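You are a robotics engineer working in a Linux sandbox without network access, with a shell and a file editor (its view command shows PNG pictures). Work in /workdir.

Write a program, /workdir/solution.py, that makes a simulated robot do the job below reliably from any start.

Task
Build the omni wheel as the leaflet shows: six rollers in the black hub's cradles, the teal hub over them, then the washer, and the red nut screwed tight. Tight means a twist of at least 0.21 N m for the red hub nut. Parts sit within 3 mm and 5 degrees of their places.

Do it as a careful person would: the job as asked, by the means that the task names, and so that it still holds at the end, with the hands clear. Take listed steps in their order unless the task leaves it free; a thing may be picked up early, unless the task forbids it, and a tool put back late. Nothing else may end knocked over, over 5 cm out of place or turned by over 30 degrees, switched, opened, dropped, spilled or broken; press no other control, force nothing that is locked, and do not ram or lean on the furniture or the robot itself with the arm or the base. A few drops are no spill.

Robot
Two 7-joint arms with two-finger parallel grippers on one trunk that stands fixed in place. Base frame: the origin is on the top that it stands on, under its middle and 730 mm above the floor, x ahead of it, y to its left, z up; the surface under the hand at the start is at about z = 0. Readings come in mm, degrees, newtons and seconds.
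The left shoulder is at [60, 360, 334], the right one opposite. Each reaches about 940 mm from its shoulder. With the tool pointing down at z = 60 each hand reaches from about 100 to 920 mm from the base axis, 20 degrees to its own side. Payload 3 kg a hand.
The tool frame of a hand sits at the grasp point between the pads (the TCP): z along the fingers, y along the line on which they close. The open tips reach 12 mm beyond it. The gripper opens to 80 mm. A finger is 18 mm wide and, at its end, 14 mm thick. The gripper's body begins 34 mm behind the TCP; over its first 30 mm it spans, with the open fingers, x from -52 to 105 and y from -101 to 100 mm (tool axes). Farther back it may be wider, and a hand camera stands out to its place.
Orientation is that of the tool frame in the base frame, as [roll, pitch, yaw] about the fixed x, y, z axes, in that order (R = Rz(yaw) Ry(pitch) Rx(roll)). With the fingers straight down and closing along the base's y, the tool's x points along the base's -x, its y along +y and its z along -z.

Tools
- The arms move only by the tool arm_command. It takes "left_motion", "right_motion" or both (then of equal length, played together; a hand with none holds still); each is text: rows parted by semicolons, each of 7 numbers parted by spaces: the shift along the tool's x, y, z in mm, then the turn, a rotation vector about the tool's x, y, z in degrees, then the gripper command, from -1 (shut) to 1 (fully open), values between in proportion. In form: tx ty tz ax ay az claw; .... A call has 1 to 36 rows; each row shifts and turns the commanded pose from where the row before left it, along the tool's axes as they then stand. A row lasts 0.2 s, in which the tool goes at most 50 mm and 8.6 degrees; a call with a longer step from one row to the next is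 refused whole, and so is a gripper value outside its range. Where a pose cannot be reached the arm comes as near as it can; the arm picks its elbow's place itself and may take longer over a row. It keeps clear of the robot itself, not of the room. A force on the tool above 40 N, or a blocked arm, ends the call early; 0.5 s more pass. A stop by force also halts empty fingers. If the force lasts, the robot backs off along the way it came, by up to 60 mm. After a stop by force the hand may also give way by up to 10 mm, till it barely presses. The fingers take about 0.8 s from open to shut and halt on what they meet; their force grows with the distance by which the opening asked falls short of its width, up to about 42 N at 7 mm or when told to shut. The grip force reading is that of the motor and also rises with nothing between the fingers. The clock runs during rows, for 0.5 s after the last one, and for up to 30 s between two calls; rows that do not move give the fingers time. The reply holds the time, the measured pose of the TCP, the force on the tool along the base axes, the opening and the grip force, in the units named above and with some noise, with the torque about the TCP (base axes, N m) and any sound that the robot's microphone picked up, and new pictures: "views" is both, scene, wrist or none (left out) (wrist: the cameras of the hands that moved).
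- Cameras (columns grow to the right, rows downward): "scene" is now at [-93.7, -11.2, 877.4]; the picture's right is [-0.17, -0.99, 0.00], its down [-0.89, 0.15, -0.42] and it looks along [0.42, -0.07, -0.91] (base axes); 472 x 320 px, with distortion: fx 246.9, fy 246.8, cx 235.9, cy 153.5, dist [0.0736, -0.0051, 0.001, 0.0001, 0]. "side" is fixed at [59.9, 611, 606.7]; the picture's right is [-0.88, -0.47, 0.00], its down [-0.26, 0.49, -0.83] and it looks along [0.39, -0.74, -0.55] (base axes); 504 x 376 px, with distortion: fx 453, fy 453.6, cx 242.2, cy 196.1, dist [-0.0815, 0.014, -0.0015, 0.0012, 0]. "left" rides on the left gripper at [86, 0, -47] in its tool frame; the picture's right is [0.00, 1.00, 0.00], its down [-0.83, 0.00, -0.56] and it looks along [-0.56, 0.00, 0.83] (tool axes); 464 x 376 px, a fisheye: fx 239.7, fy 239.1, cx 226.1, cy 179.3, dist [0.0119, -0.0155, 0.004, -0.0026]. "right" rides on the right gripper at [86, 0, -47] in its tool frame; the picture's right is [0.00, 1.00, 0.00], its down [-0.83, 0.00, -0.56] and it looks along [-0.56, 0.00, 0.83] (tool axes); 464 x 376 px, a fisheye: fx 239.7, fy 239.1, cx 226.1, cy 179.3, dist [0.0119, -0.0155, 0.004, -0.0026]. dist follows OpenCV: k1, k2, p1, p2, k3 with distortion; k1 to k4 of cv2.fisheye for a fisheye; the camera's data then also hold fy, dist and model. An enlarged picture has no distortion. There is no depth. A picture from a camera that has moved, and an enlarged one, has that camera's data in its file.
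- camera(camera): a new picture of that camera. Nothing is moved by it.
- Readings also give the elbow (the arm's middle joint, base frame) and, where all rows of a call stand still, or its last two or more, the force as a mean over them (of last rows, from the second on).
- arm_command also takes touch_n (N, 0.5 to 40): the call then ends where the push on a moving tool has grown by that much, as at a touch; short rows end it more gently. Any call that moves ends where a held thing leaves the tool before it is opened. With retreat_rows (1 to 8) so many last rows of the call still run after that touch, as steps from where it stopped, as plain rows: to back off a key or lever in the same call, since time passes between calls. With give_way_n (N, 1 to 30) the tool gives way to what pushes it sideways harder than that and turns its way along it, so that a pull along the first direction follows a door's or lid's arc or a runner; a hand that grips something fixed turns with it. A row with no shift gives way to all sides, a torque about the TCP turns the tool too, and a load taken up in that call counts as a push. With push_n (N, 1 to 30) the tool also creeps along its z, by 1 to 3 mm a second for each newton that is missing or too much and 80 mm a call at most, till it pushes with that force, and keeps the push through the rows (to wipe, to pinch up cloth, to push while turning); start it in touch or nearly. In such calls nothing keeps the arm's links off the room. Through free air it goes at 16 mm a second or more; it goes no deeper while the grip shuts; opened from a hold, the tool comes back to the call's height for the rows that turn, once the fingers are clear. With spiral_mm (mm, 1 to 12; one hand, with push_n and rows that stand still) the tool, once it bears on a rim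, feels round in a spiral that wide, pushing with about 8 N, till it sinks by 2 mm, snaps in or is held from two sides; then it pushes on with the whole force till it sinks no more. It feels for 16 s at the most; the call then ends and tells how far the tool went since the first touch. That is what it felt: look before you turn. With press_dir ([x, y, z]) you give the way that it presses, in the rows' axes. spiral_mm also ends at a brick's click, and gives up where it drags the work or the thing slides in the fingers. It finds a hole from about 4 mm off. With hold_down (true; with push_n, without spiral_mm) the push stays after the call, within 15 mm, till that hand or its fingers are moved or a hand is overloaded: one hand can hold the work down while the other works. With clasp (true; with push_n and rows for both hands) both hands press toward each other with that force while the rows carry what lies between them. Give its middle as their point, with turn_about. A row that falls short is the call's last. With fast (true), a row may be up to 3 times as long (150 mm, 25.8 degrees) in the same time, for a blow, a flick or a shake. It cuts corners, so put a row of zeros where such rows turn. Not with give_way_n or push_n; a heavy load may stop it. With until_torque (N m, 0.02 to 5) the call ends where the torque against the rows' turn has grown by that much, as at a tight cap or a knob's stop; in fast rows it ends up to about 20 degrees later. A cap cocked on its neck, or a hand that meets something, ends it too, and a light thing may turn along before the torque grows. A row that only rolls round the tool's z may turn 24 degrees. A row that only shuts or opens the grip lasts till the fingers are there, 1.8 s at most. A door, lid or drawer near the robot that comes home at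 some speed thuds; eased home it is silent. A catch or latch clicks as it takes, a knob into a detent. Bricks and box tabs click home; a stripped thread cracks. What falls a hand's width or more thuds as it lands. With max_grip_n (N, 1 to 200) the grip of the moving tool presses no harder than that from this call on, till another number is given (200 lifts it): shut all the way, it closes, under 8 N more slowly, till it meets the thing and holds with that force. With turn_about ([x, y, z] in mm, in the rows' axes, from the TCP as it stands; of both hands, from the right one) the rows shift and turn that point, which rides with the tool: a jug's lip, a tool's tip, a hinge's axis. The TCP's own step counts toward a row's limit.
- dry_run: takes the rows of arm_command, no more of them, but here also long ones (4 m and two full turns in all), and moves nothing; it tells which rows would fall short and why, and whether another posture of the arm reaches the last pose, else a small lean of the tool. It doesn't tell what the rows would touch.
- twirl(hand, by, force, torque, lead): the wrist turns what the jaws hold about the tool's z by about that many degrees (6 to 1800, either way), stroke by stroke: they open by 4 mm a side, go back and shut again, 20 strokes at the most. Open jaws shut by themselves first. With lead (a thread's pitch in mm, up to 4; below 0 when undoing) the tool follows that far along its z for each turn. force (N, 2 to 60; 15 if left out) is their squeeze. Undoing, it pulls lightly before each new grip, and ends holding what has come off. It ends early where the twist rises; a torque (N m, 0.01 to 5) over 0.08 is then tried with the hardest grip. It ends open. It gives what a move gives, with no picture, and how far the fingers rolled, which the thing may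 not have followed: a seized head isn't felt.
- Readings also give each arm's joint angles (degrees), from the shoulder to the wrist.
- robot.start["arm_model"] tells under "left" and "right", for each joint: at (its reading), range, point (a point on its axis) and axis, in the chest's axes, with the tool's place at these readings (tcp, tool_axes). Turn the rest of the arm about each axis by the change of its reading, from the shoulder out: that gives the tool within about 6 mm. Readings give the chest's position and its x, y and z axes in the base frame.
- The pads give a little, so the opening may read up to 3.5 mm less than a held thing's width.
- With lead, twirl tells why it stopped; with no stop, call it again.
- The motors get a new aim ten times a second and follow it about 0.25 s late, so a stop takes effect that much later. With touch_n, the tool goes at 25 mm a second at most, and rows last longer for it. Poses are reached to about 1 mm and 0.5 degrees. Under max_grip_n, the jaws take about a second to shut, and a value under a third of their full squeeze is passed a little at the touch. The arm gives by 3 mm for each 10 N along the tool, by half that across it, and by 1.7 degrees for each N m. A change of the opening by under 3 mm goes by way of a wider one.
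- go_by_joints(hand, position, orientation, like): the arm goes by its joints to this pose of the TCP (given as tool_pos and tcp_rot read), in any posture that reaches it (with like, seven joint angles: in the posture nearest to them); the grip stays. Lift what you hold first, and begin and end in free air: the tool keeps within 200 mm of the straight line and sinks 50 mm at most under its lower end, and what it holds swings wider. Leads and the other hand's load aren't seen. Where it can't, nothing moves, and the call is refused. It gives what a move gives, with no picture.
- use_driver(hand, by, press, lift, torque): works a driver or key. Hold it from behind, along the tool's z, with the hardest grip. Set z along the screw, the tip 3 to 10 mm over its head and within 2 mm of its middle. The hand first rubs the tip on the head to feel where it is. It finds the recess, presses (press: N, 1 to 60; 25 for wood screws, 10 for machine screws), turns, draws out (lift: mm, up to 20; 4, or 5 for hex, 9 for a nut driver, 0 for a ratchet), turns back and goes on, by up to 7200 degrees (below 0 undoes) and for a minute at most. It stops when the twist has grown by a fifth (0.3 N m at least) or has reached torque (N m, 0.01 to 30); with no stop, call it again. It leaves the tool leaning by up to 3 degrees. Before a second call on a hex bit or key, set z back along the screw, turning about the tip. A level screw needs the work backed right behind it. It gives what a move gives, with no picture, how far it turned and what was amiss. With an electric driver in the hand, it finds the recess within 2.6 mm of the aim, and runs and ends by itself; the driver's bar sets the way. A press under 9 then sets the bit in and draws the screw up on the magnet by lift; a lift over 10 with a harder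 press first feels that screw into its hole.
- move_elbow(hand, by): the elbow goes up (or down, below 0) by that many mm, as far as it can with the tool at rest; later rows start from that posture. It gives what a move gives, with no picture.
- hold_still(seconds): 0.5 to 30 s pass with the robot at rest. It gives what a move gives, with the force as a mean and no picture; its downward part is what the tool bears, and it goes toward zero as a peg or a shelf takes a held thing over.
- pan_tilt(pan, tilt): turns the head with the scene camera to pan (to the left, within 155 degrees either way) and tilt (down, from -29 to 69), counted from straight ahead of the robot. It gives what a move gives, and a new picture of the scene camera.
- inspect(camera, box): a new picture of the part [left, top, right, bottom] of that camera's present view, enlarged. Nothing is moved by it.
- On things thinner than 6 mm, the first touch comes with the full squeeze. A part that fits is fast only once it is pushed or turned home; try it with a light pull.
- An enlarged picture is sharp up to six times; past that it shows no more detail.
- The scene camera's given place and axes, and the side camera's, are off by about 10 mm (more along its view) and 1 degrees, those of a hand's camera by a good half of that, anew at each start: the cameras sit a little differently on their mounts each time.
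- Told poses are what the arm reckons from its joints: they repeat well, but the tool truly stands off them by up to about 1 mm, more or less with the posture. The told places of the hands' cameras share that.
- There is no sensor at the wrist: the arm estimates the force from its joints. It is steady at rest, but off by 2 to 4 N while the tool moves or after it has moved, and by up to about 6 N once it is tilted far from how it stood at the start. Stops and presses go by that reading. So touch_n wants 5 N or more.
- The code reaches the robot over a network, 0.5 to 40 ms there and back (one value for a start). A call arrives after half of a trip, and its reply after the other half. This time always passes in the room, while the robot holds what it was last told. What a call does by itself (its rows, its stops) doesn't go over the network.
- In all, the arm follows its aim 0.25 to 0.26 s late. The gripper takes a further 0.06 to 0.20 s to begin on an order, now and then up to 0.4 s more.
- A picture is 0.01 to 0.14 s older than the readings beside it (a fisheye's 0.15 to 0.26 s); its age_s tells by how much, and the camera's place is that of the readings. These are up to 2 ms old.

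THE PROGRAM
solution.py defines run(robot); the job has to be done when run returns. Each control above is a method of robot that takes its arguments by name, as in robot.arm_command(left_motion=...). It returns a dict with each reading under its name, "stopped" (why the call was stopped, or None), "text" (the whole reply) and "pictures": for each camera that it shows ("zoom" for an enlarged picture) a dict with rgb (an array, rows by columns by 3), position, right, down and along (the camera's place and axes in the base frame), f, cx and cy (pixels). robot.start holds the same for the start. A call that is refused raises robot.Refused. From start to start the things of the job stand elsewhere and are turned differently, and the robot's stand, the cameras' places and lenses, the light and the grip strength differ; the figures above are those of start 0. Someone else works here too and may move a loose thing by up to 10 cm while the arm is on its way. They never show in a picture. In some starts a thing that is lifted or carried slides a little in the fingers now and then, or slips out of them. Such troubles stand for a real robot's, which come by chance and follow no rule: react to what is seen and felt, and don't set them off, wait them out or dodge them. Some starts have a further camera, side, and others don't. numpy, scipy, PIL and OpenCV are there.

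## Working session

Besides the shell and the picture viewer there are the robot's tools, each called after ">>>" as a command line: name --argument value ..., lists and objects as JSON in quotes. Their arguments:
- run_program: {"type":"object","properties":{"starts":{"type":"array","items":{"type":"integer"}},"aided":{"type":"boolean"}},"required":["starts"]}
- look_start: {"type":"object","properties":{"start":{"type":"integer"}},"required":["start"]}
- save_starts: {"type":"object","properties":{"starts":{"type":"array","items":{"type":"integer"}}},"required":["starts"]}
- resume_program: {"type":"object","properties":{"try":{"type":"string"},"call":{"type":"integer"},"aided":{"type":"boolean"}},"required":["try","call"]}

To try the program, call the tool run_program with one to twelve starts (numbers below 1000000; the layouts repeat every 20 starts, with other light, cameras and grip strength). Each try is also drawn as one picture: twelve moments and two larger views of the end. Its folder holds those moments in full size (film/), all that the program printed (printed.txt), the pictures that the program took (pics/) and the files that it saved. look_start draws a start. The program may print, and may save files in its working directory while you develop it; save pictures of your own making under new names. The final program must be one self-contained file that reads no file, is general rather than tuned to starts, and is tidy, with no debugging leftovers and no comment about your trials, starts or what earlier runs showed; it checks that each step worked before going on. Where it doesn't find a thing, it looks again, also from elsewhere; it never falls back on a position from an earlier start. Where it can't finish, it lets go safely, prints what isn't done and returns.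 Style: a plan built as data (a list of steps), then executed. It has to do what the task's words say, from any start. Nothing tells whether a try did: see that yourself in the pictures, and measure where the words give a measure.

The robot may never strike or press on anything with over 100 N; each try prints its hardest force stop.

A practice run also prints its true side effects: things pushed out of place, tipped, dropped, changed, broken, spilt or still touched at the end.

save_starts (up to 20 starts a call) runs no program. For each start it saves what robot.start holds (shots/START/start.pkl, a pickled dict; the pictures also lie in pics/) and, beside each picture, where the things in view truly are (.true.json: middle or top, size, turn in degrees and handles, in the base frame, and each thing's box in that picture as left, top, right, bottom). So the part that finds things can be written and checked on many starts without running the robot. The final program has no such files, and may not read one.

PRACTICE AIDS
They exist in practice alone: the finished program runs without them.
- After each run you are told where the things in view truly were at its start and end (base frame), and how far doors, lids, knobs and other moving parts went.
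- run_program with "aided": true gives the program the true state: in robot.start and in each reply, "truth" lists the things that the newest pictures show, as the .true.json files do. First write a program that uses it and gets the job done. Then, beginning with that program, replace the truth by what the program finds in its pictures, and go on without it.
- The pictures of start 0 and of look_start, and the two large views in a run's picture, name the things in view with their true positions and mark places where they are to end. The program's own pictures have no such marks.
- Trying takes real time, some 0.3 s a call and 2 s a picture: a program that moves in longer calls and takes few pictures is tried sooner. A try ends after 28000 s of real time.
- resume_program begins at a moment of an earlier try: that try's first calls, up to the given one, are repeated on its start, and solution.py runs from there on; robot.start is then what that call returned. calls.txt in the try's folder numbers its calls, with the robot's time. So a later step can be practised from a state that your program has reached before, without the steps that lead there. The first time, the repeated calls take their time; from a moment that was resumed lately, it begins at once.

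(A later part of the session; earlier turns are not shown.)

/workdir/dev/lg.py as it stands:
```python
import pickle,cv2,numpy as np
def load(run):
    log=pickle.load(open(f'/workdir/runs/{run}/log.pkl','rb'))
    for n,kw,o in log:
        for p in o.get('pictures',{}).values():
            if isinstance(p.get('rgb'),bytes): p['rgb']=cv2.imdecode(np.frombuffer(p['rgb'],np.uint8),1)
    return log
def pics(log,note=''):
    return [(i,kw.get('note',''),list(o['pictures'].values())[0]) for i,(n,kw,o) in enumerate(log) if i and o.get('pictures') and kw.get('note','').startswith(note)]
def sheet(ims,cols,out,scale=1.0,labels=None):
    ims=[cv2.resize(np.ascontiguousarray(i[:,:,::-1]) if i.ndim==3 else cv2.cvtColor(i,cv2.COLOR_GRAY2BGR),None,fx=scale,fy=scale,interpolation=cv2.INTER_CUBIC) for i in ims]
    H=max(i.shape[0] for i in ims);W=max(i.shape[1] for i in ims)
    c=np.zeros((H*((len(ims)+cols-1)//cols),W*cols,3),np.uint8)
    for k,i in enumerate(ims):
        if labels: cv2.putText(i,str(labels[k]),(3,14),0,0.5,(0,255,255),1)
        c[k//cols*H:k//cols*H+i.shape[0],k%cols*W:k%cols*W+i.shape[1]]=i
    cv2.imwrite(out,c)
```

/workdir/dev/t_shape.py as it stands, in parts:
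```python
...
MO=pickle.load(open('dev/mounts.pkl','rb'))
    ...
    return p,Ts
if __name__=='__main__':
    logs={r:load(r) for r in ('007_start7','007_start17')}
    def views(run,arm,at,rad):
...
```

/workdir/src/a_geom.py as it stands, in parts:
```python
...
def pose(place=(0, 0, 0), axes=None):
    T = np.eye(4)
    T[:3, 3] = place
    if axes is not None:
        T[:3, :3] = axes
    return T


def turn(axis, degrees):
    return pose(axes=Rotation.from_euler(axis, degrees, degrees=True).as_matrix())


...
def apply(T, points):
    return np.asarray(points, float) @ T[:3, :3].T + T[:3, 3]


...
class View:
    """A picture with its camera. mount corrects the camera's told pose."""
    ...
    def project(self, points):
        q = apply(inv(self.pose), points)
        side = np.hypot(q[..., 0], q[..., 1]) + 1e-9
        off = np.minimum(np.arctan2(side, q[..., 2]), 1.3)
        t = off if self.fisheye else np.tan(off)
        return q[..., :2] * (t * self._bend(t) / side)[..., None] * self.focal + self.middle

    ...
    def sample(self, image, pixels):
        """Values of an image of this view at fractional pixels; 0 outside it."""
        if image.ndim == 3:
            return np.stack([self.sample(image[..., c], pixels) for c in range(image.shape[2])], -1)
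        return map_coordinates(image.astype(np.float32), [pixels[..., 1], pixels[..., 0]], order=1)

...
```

View /workdir/pics/m1.png

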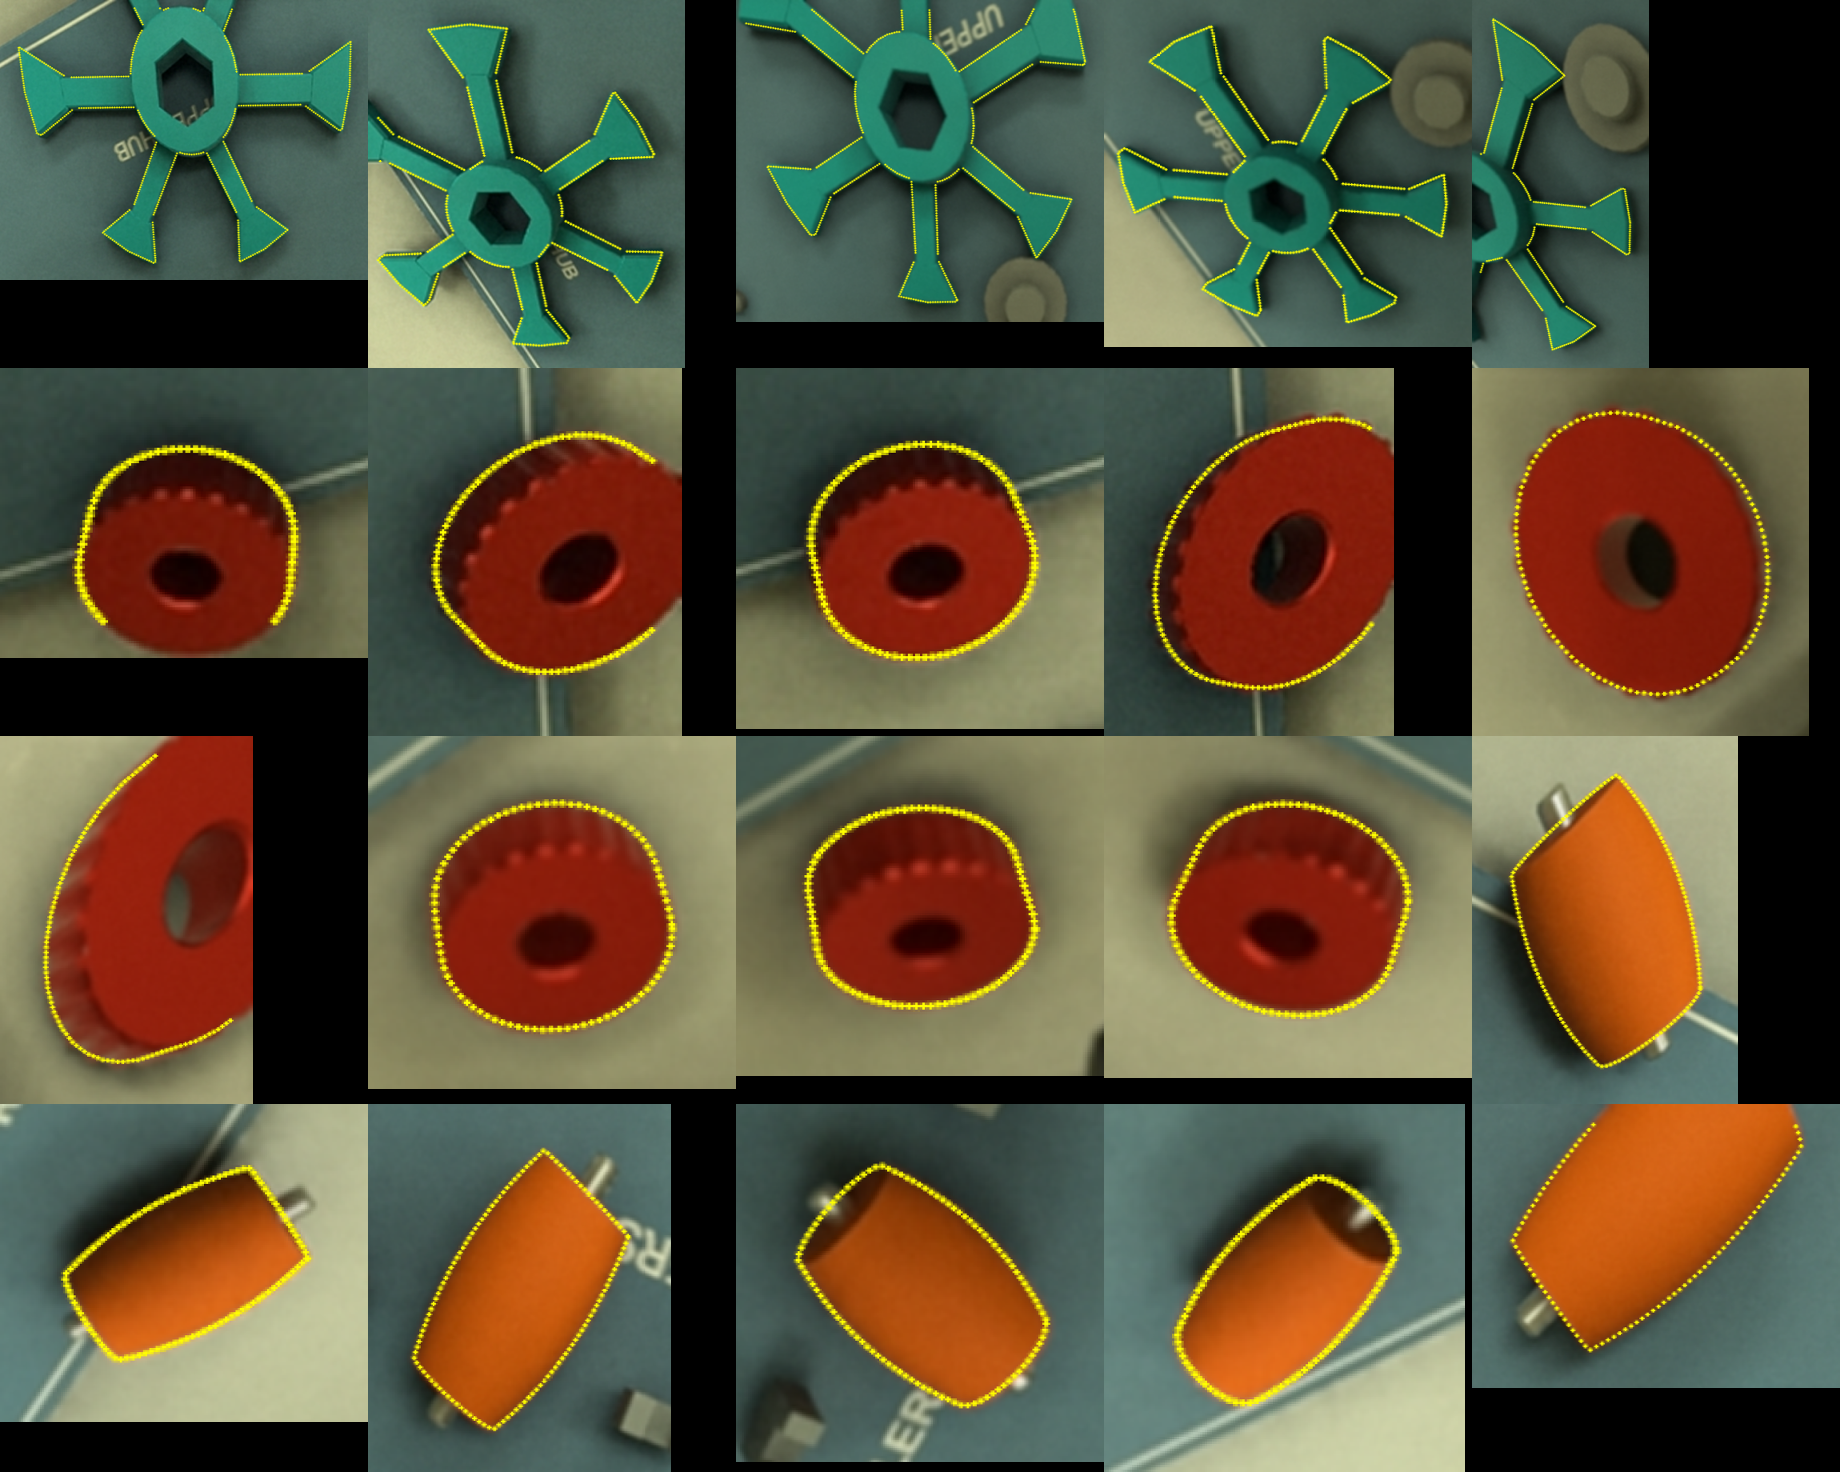

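```bash
cd /workdir; cat > dev/t_ortho.py <<'E'
import sys,time; sys.path.insert(0,'dev')
from t_shape import *
def ortho(v,T,hx,hy,S,grid=10):
    a=np.arange(-hx,hx,1/S); b=np.arange(hy,-hy,-1/S)
    X,Y=np.meshgrid(a,b); P=apply(T,np.stack([X,Y,0*X],-1))
    im=np.clip(v.sample(v.rgb,v.project(P)),0,255); im=(255*(im/255)**.7).astype(np.uint8); o=im.copy()
    for g in range(-int(hx//grid)*grid,int(hx)+1,grid):
        k=int(round((g+hx)*S)); cv2.line(o,(k,0),(k,im.shape[0]),(255,0,0) if g==0 else (255,255,0),1)
    for g in range(-int(hy//grid)*grid,int(hy)+1,grid):
        k=int(round((hy-g)*S)); cv2.line(o,(0,k),(im.shape[1],k),(255,0,0) if g==0 else (255,255,0),1)
    im=cv2.addWeighted(o,.3,im,.7,0)
    for g in range(-int(hx//grid)*grid,int(hx)+1,grid): cv2.putText(im,str(g),(int((g+hx)*S)+2,12),0,.35,(0,0,255),1)
    for g in range(-int(hy//grid)*grid,int(hy)+1,grid): cv2.putText(im,str(g),(2,int((hy-g)*S)-2),0,.35,(0,0,255),1)
    return im
if __name__=='__main__':
    run='007_start7'; log=load(run)
    R=[View(p,MO[run,'right']) for i,n,p in pics(log,'detail right')]; L=[View(p,MO[run,'left']) for i,n,p in pics(log,'detail left')]
    hubR=np.array([327.73,30.3,0]); hubL=np.array([327.14,29.52,0])
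    ims=[ortho(R[0],pose(hubR+[0,180,24]),80,80,4),ortho(R[1],pose(hubR+[0,180,24]),80,80,4),ortho(R[3],pose(hubR+[0,180,8]),80,80,4),
         ortho(L[1],pose(hubL+[0,-200,20]),80,80,4),ortho(L[2],pose(hubL+[0,-200,20]),80,80,4),ortho(L[3],pose(hubL+[0,-200,14]),80,80,4)]
    sheet(ims,3,'pics/m1.png')
E
python3 dev/t_ortho.py
```

```text
(no output)
```

View /workdir/pics/m1.png

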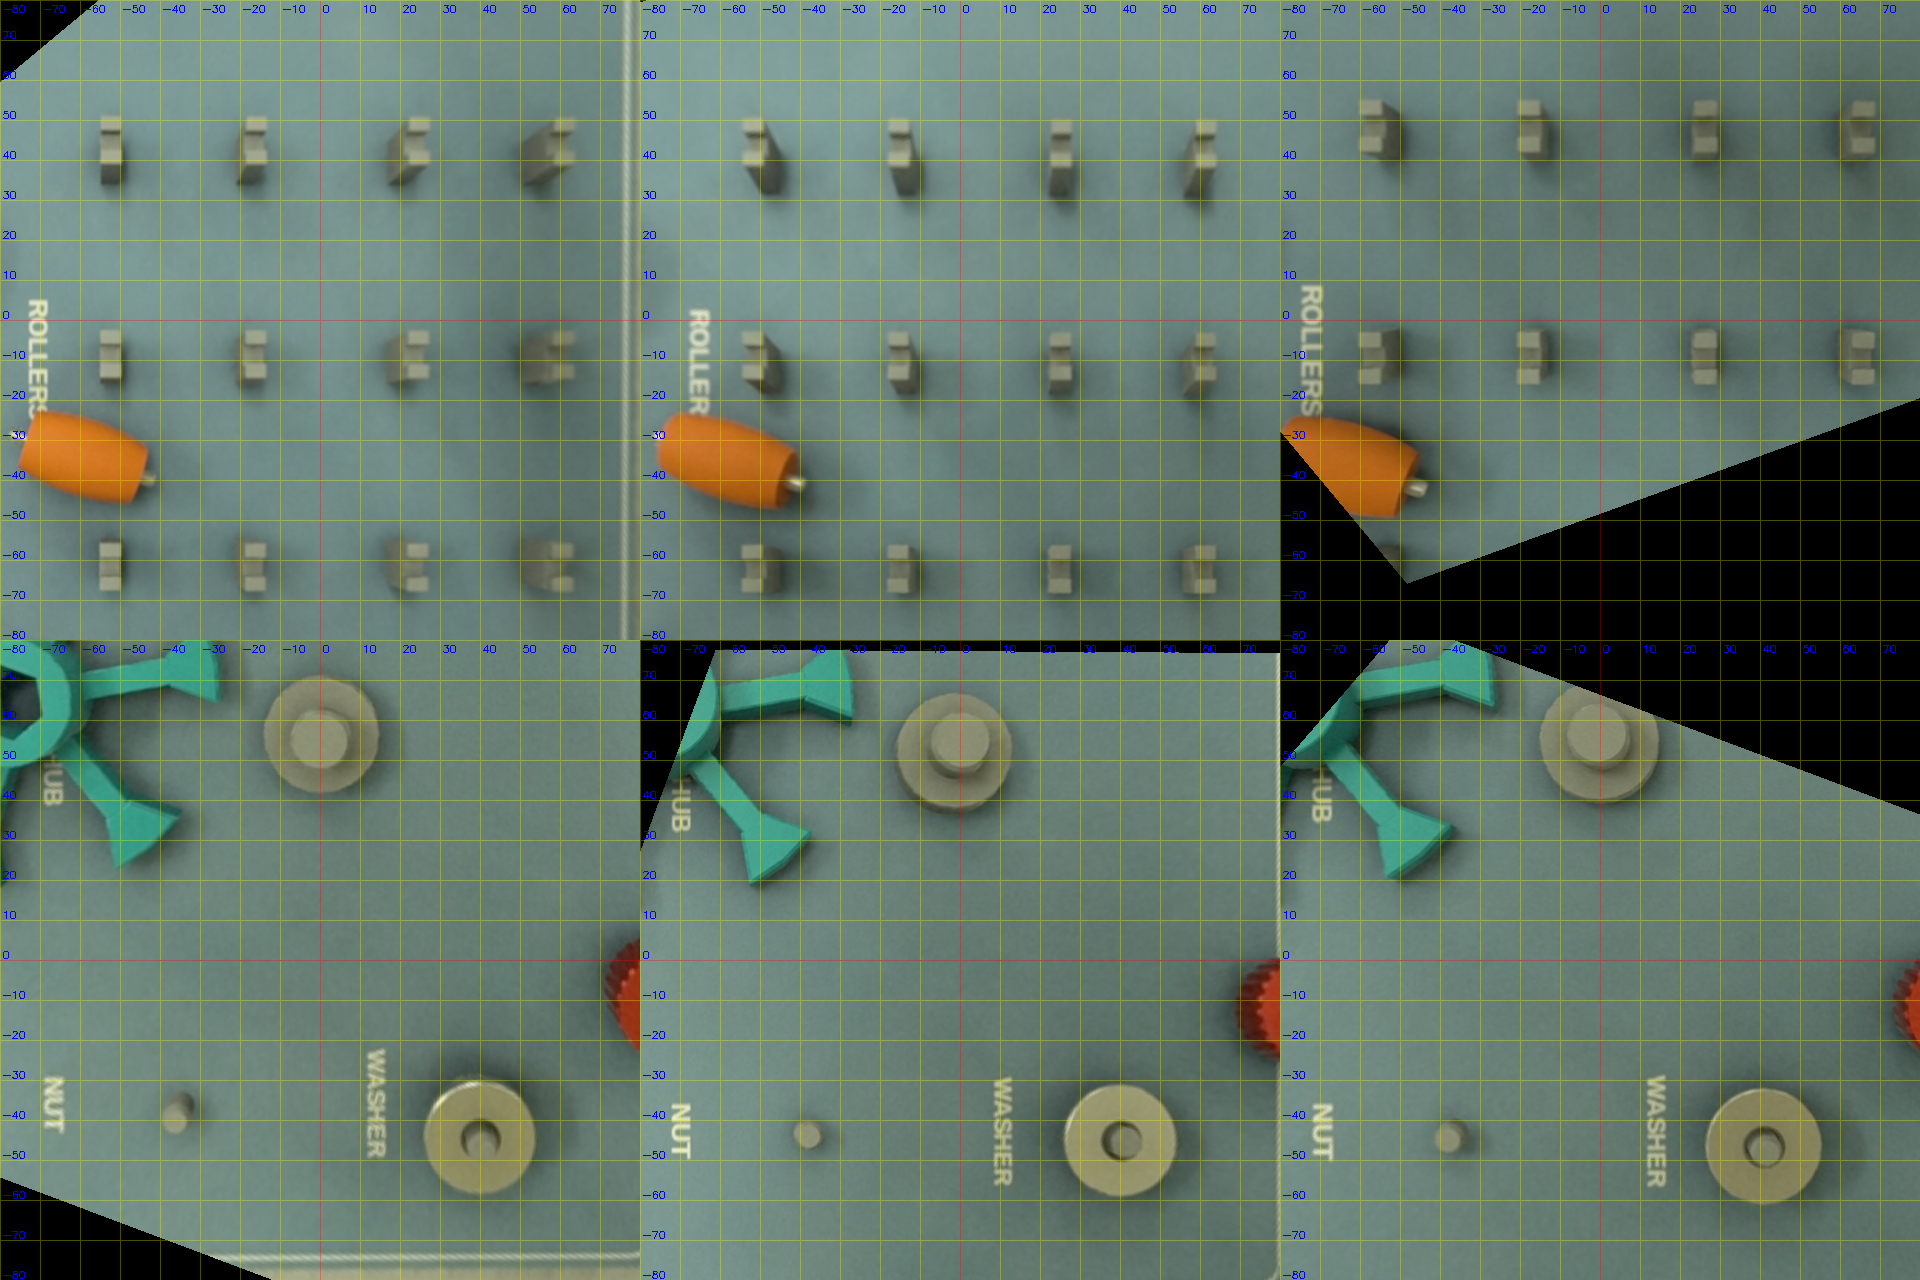

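```bash
cd /workdir; cat > dev/t_leaf.py <<'E'
import sys,time; sys.path.insert(0,'dev')
from t_ortho import *
ims=[]
for run,c,y in (('007_start7',[587,19,0],-7),('007_start17',[601,61,0],2)):
    log=load(run)
    F=pose(c)@turn('z',y)@pose([-96.5,0,0])@turn('y',26.8)@pose(axes=np.array([[0,-1,0],[0,0,1],[-1,0,0]]).T)
    leaf=pics(log,'leaf')
    for p,arm in ((leaf[0][2],'left'),(leaf[1][2],'right')):
        ims.append(ortho(View(p,MO[run,arm]),F@pose([0,100,0]),230,120,2,20))
sheet(ims,2,'pics/m1.png')
E
python3 dev/t_leaf.py
```

```text
(no output)
```

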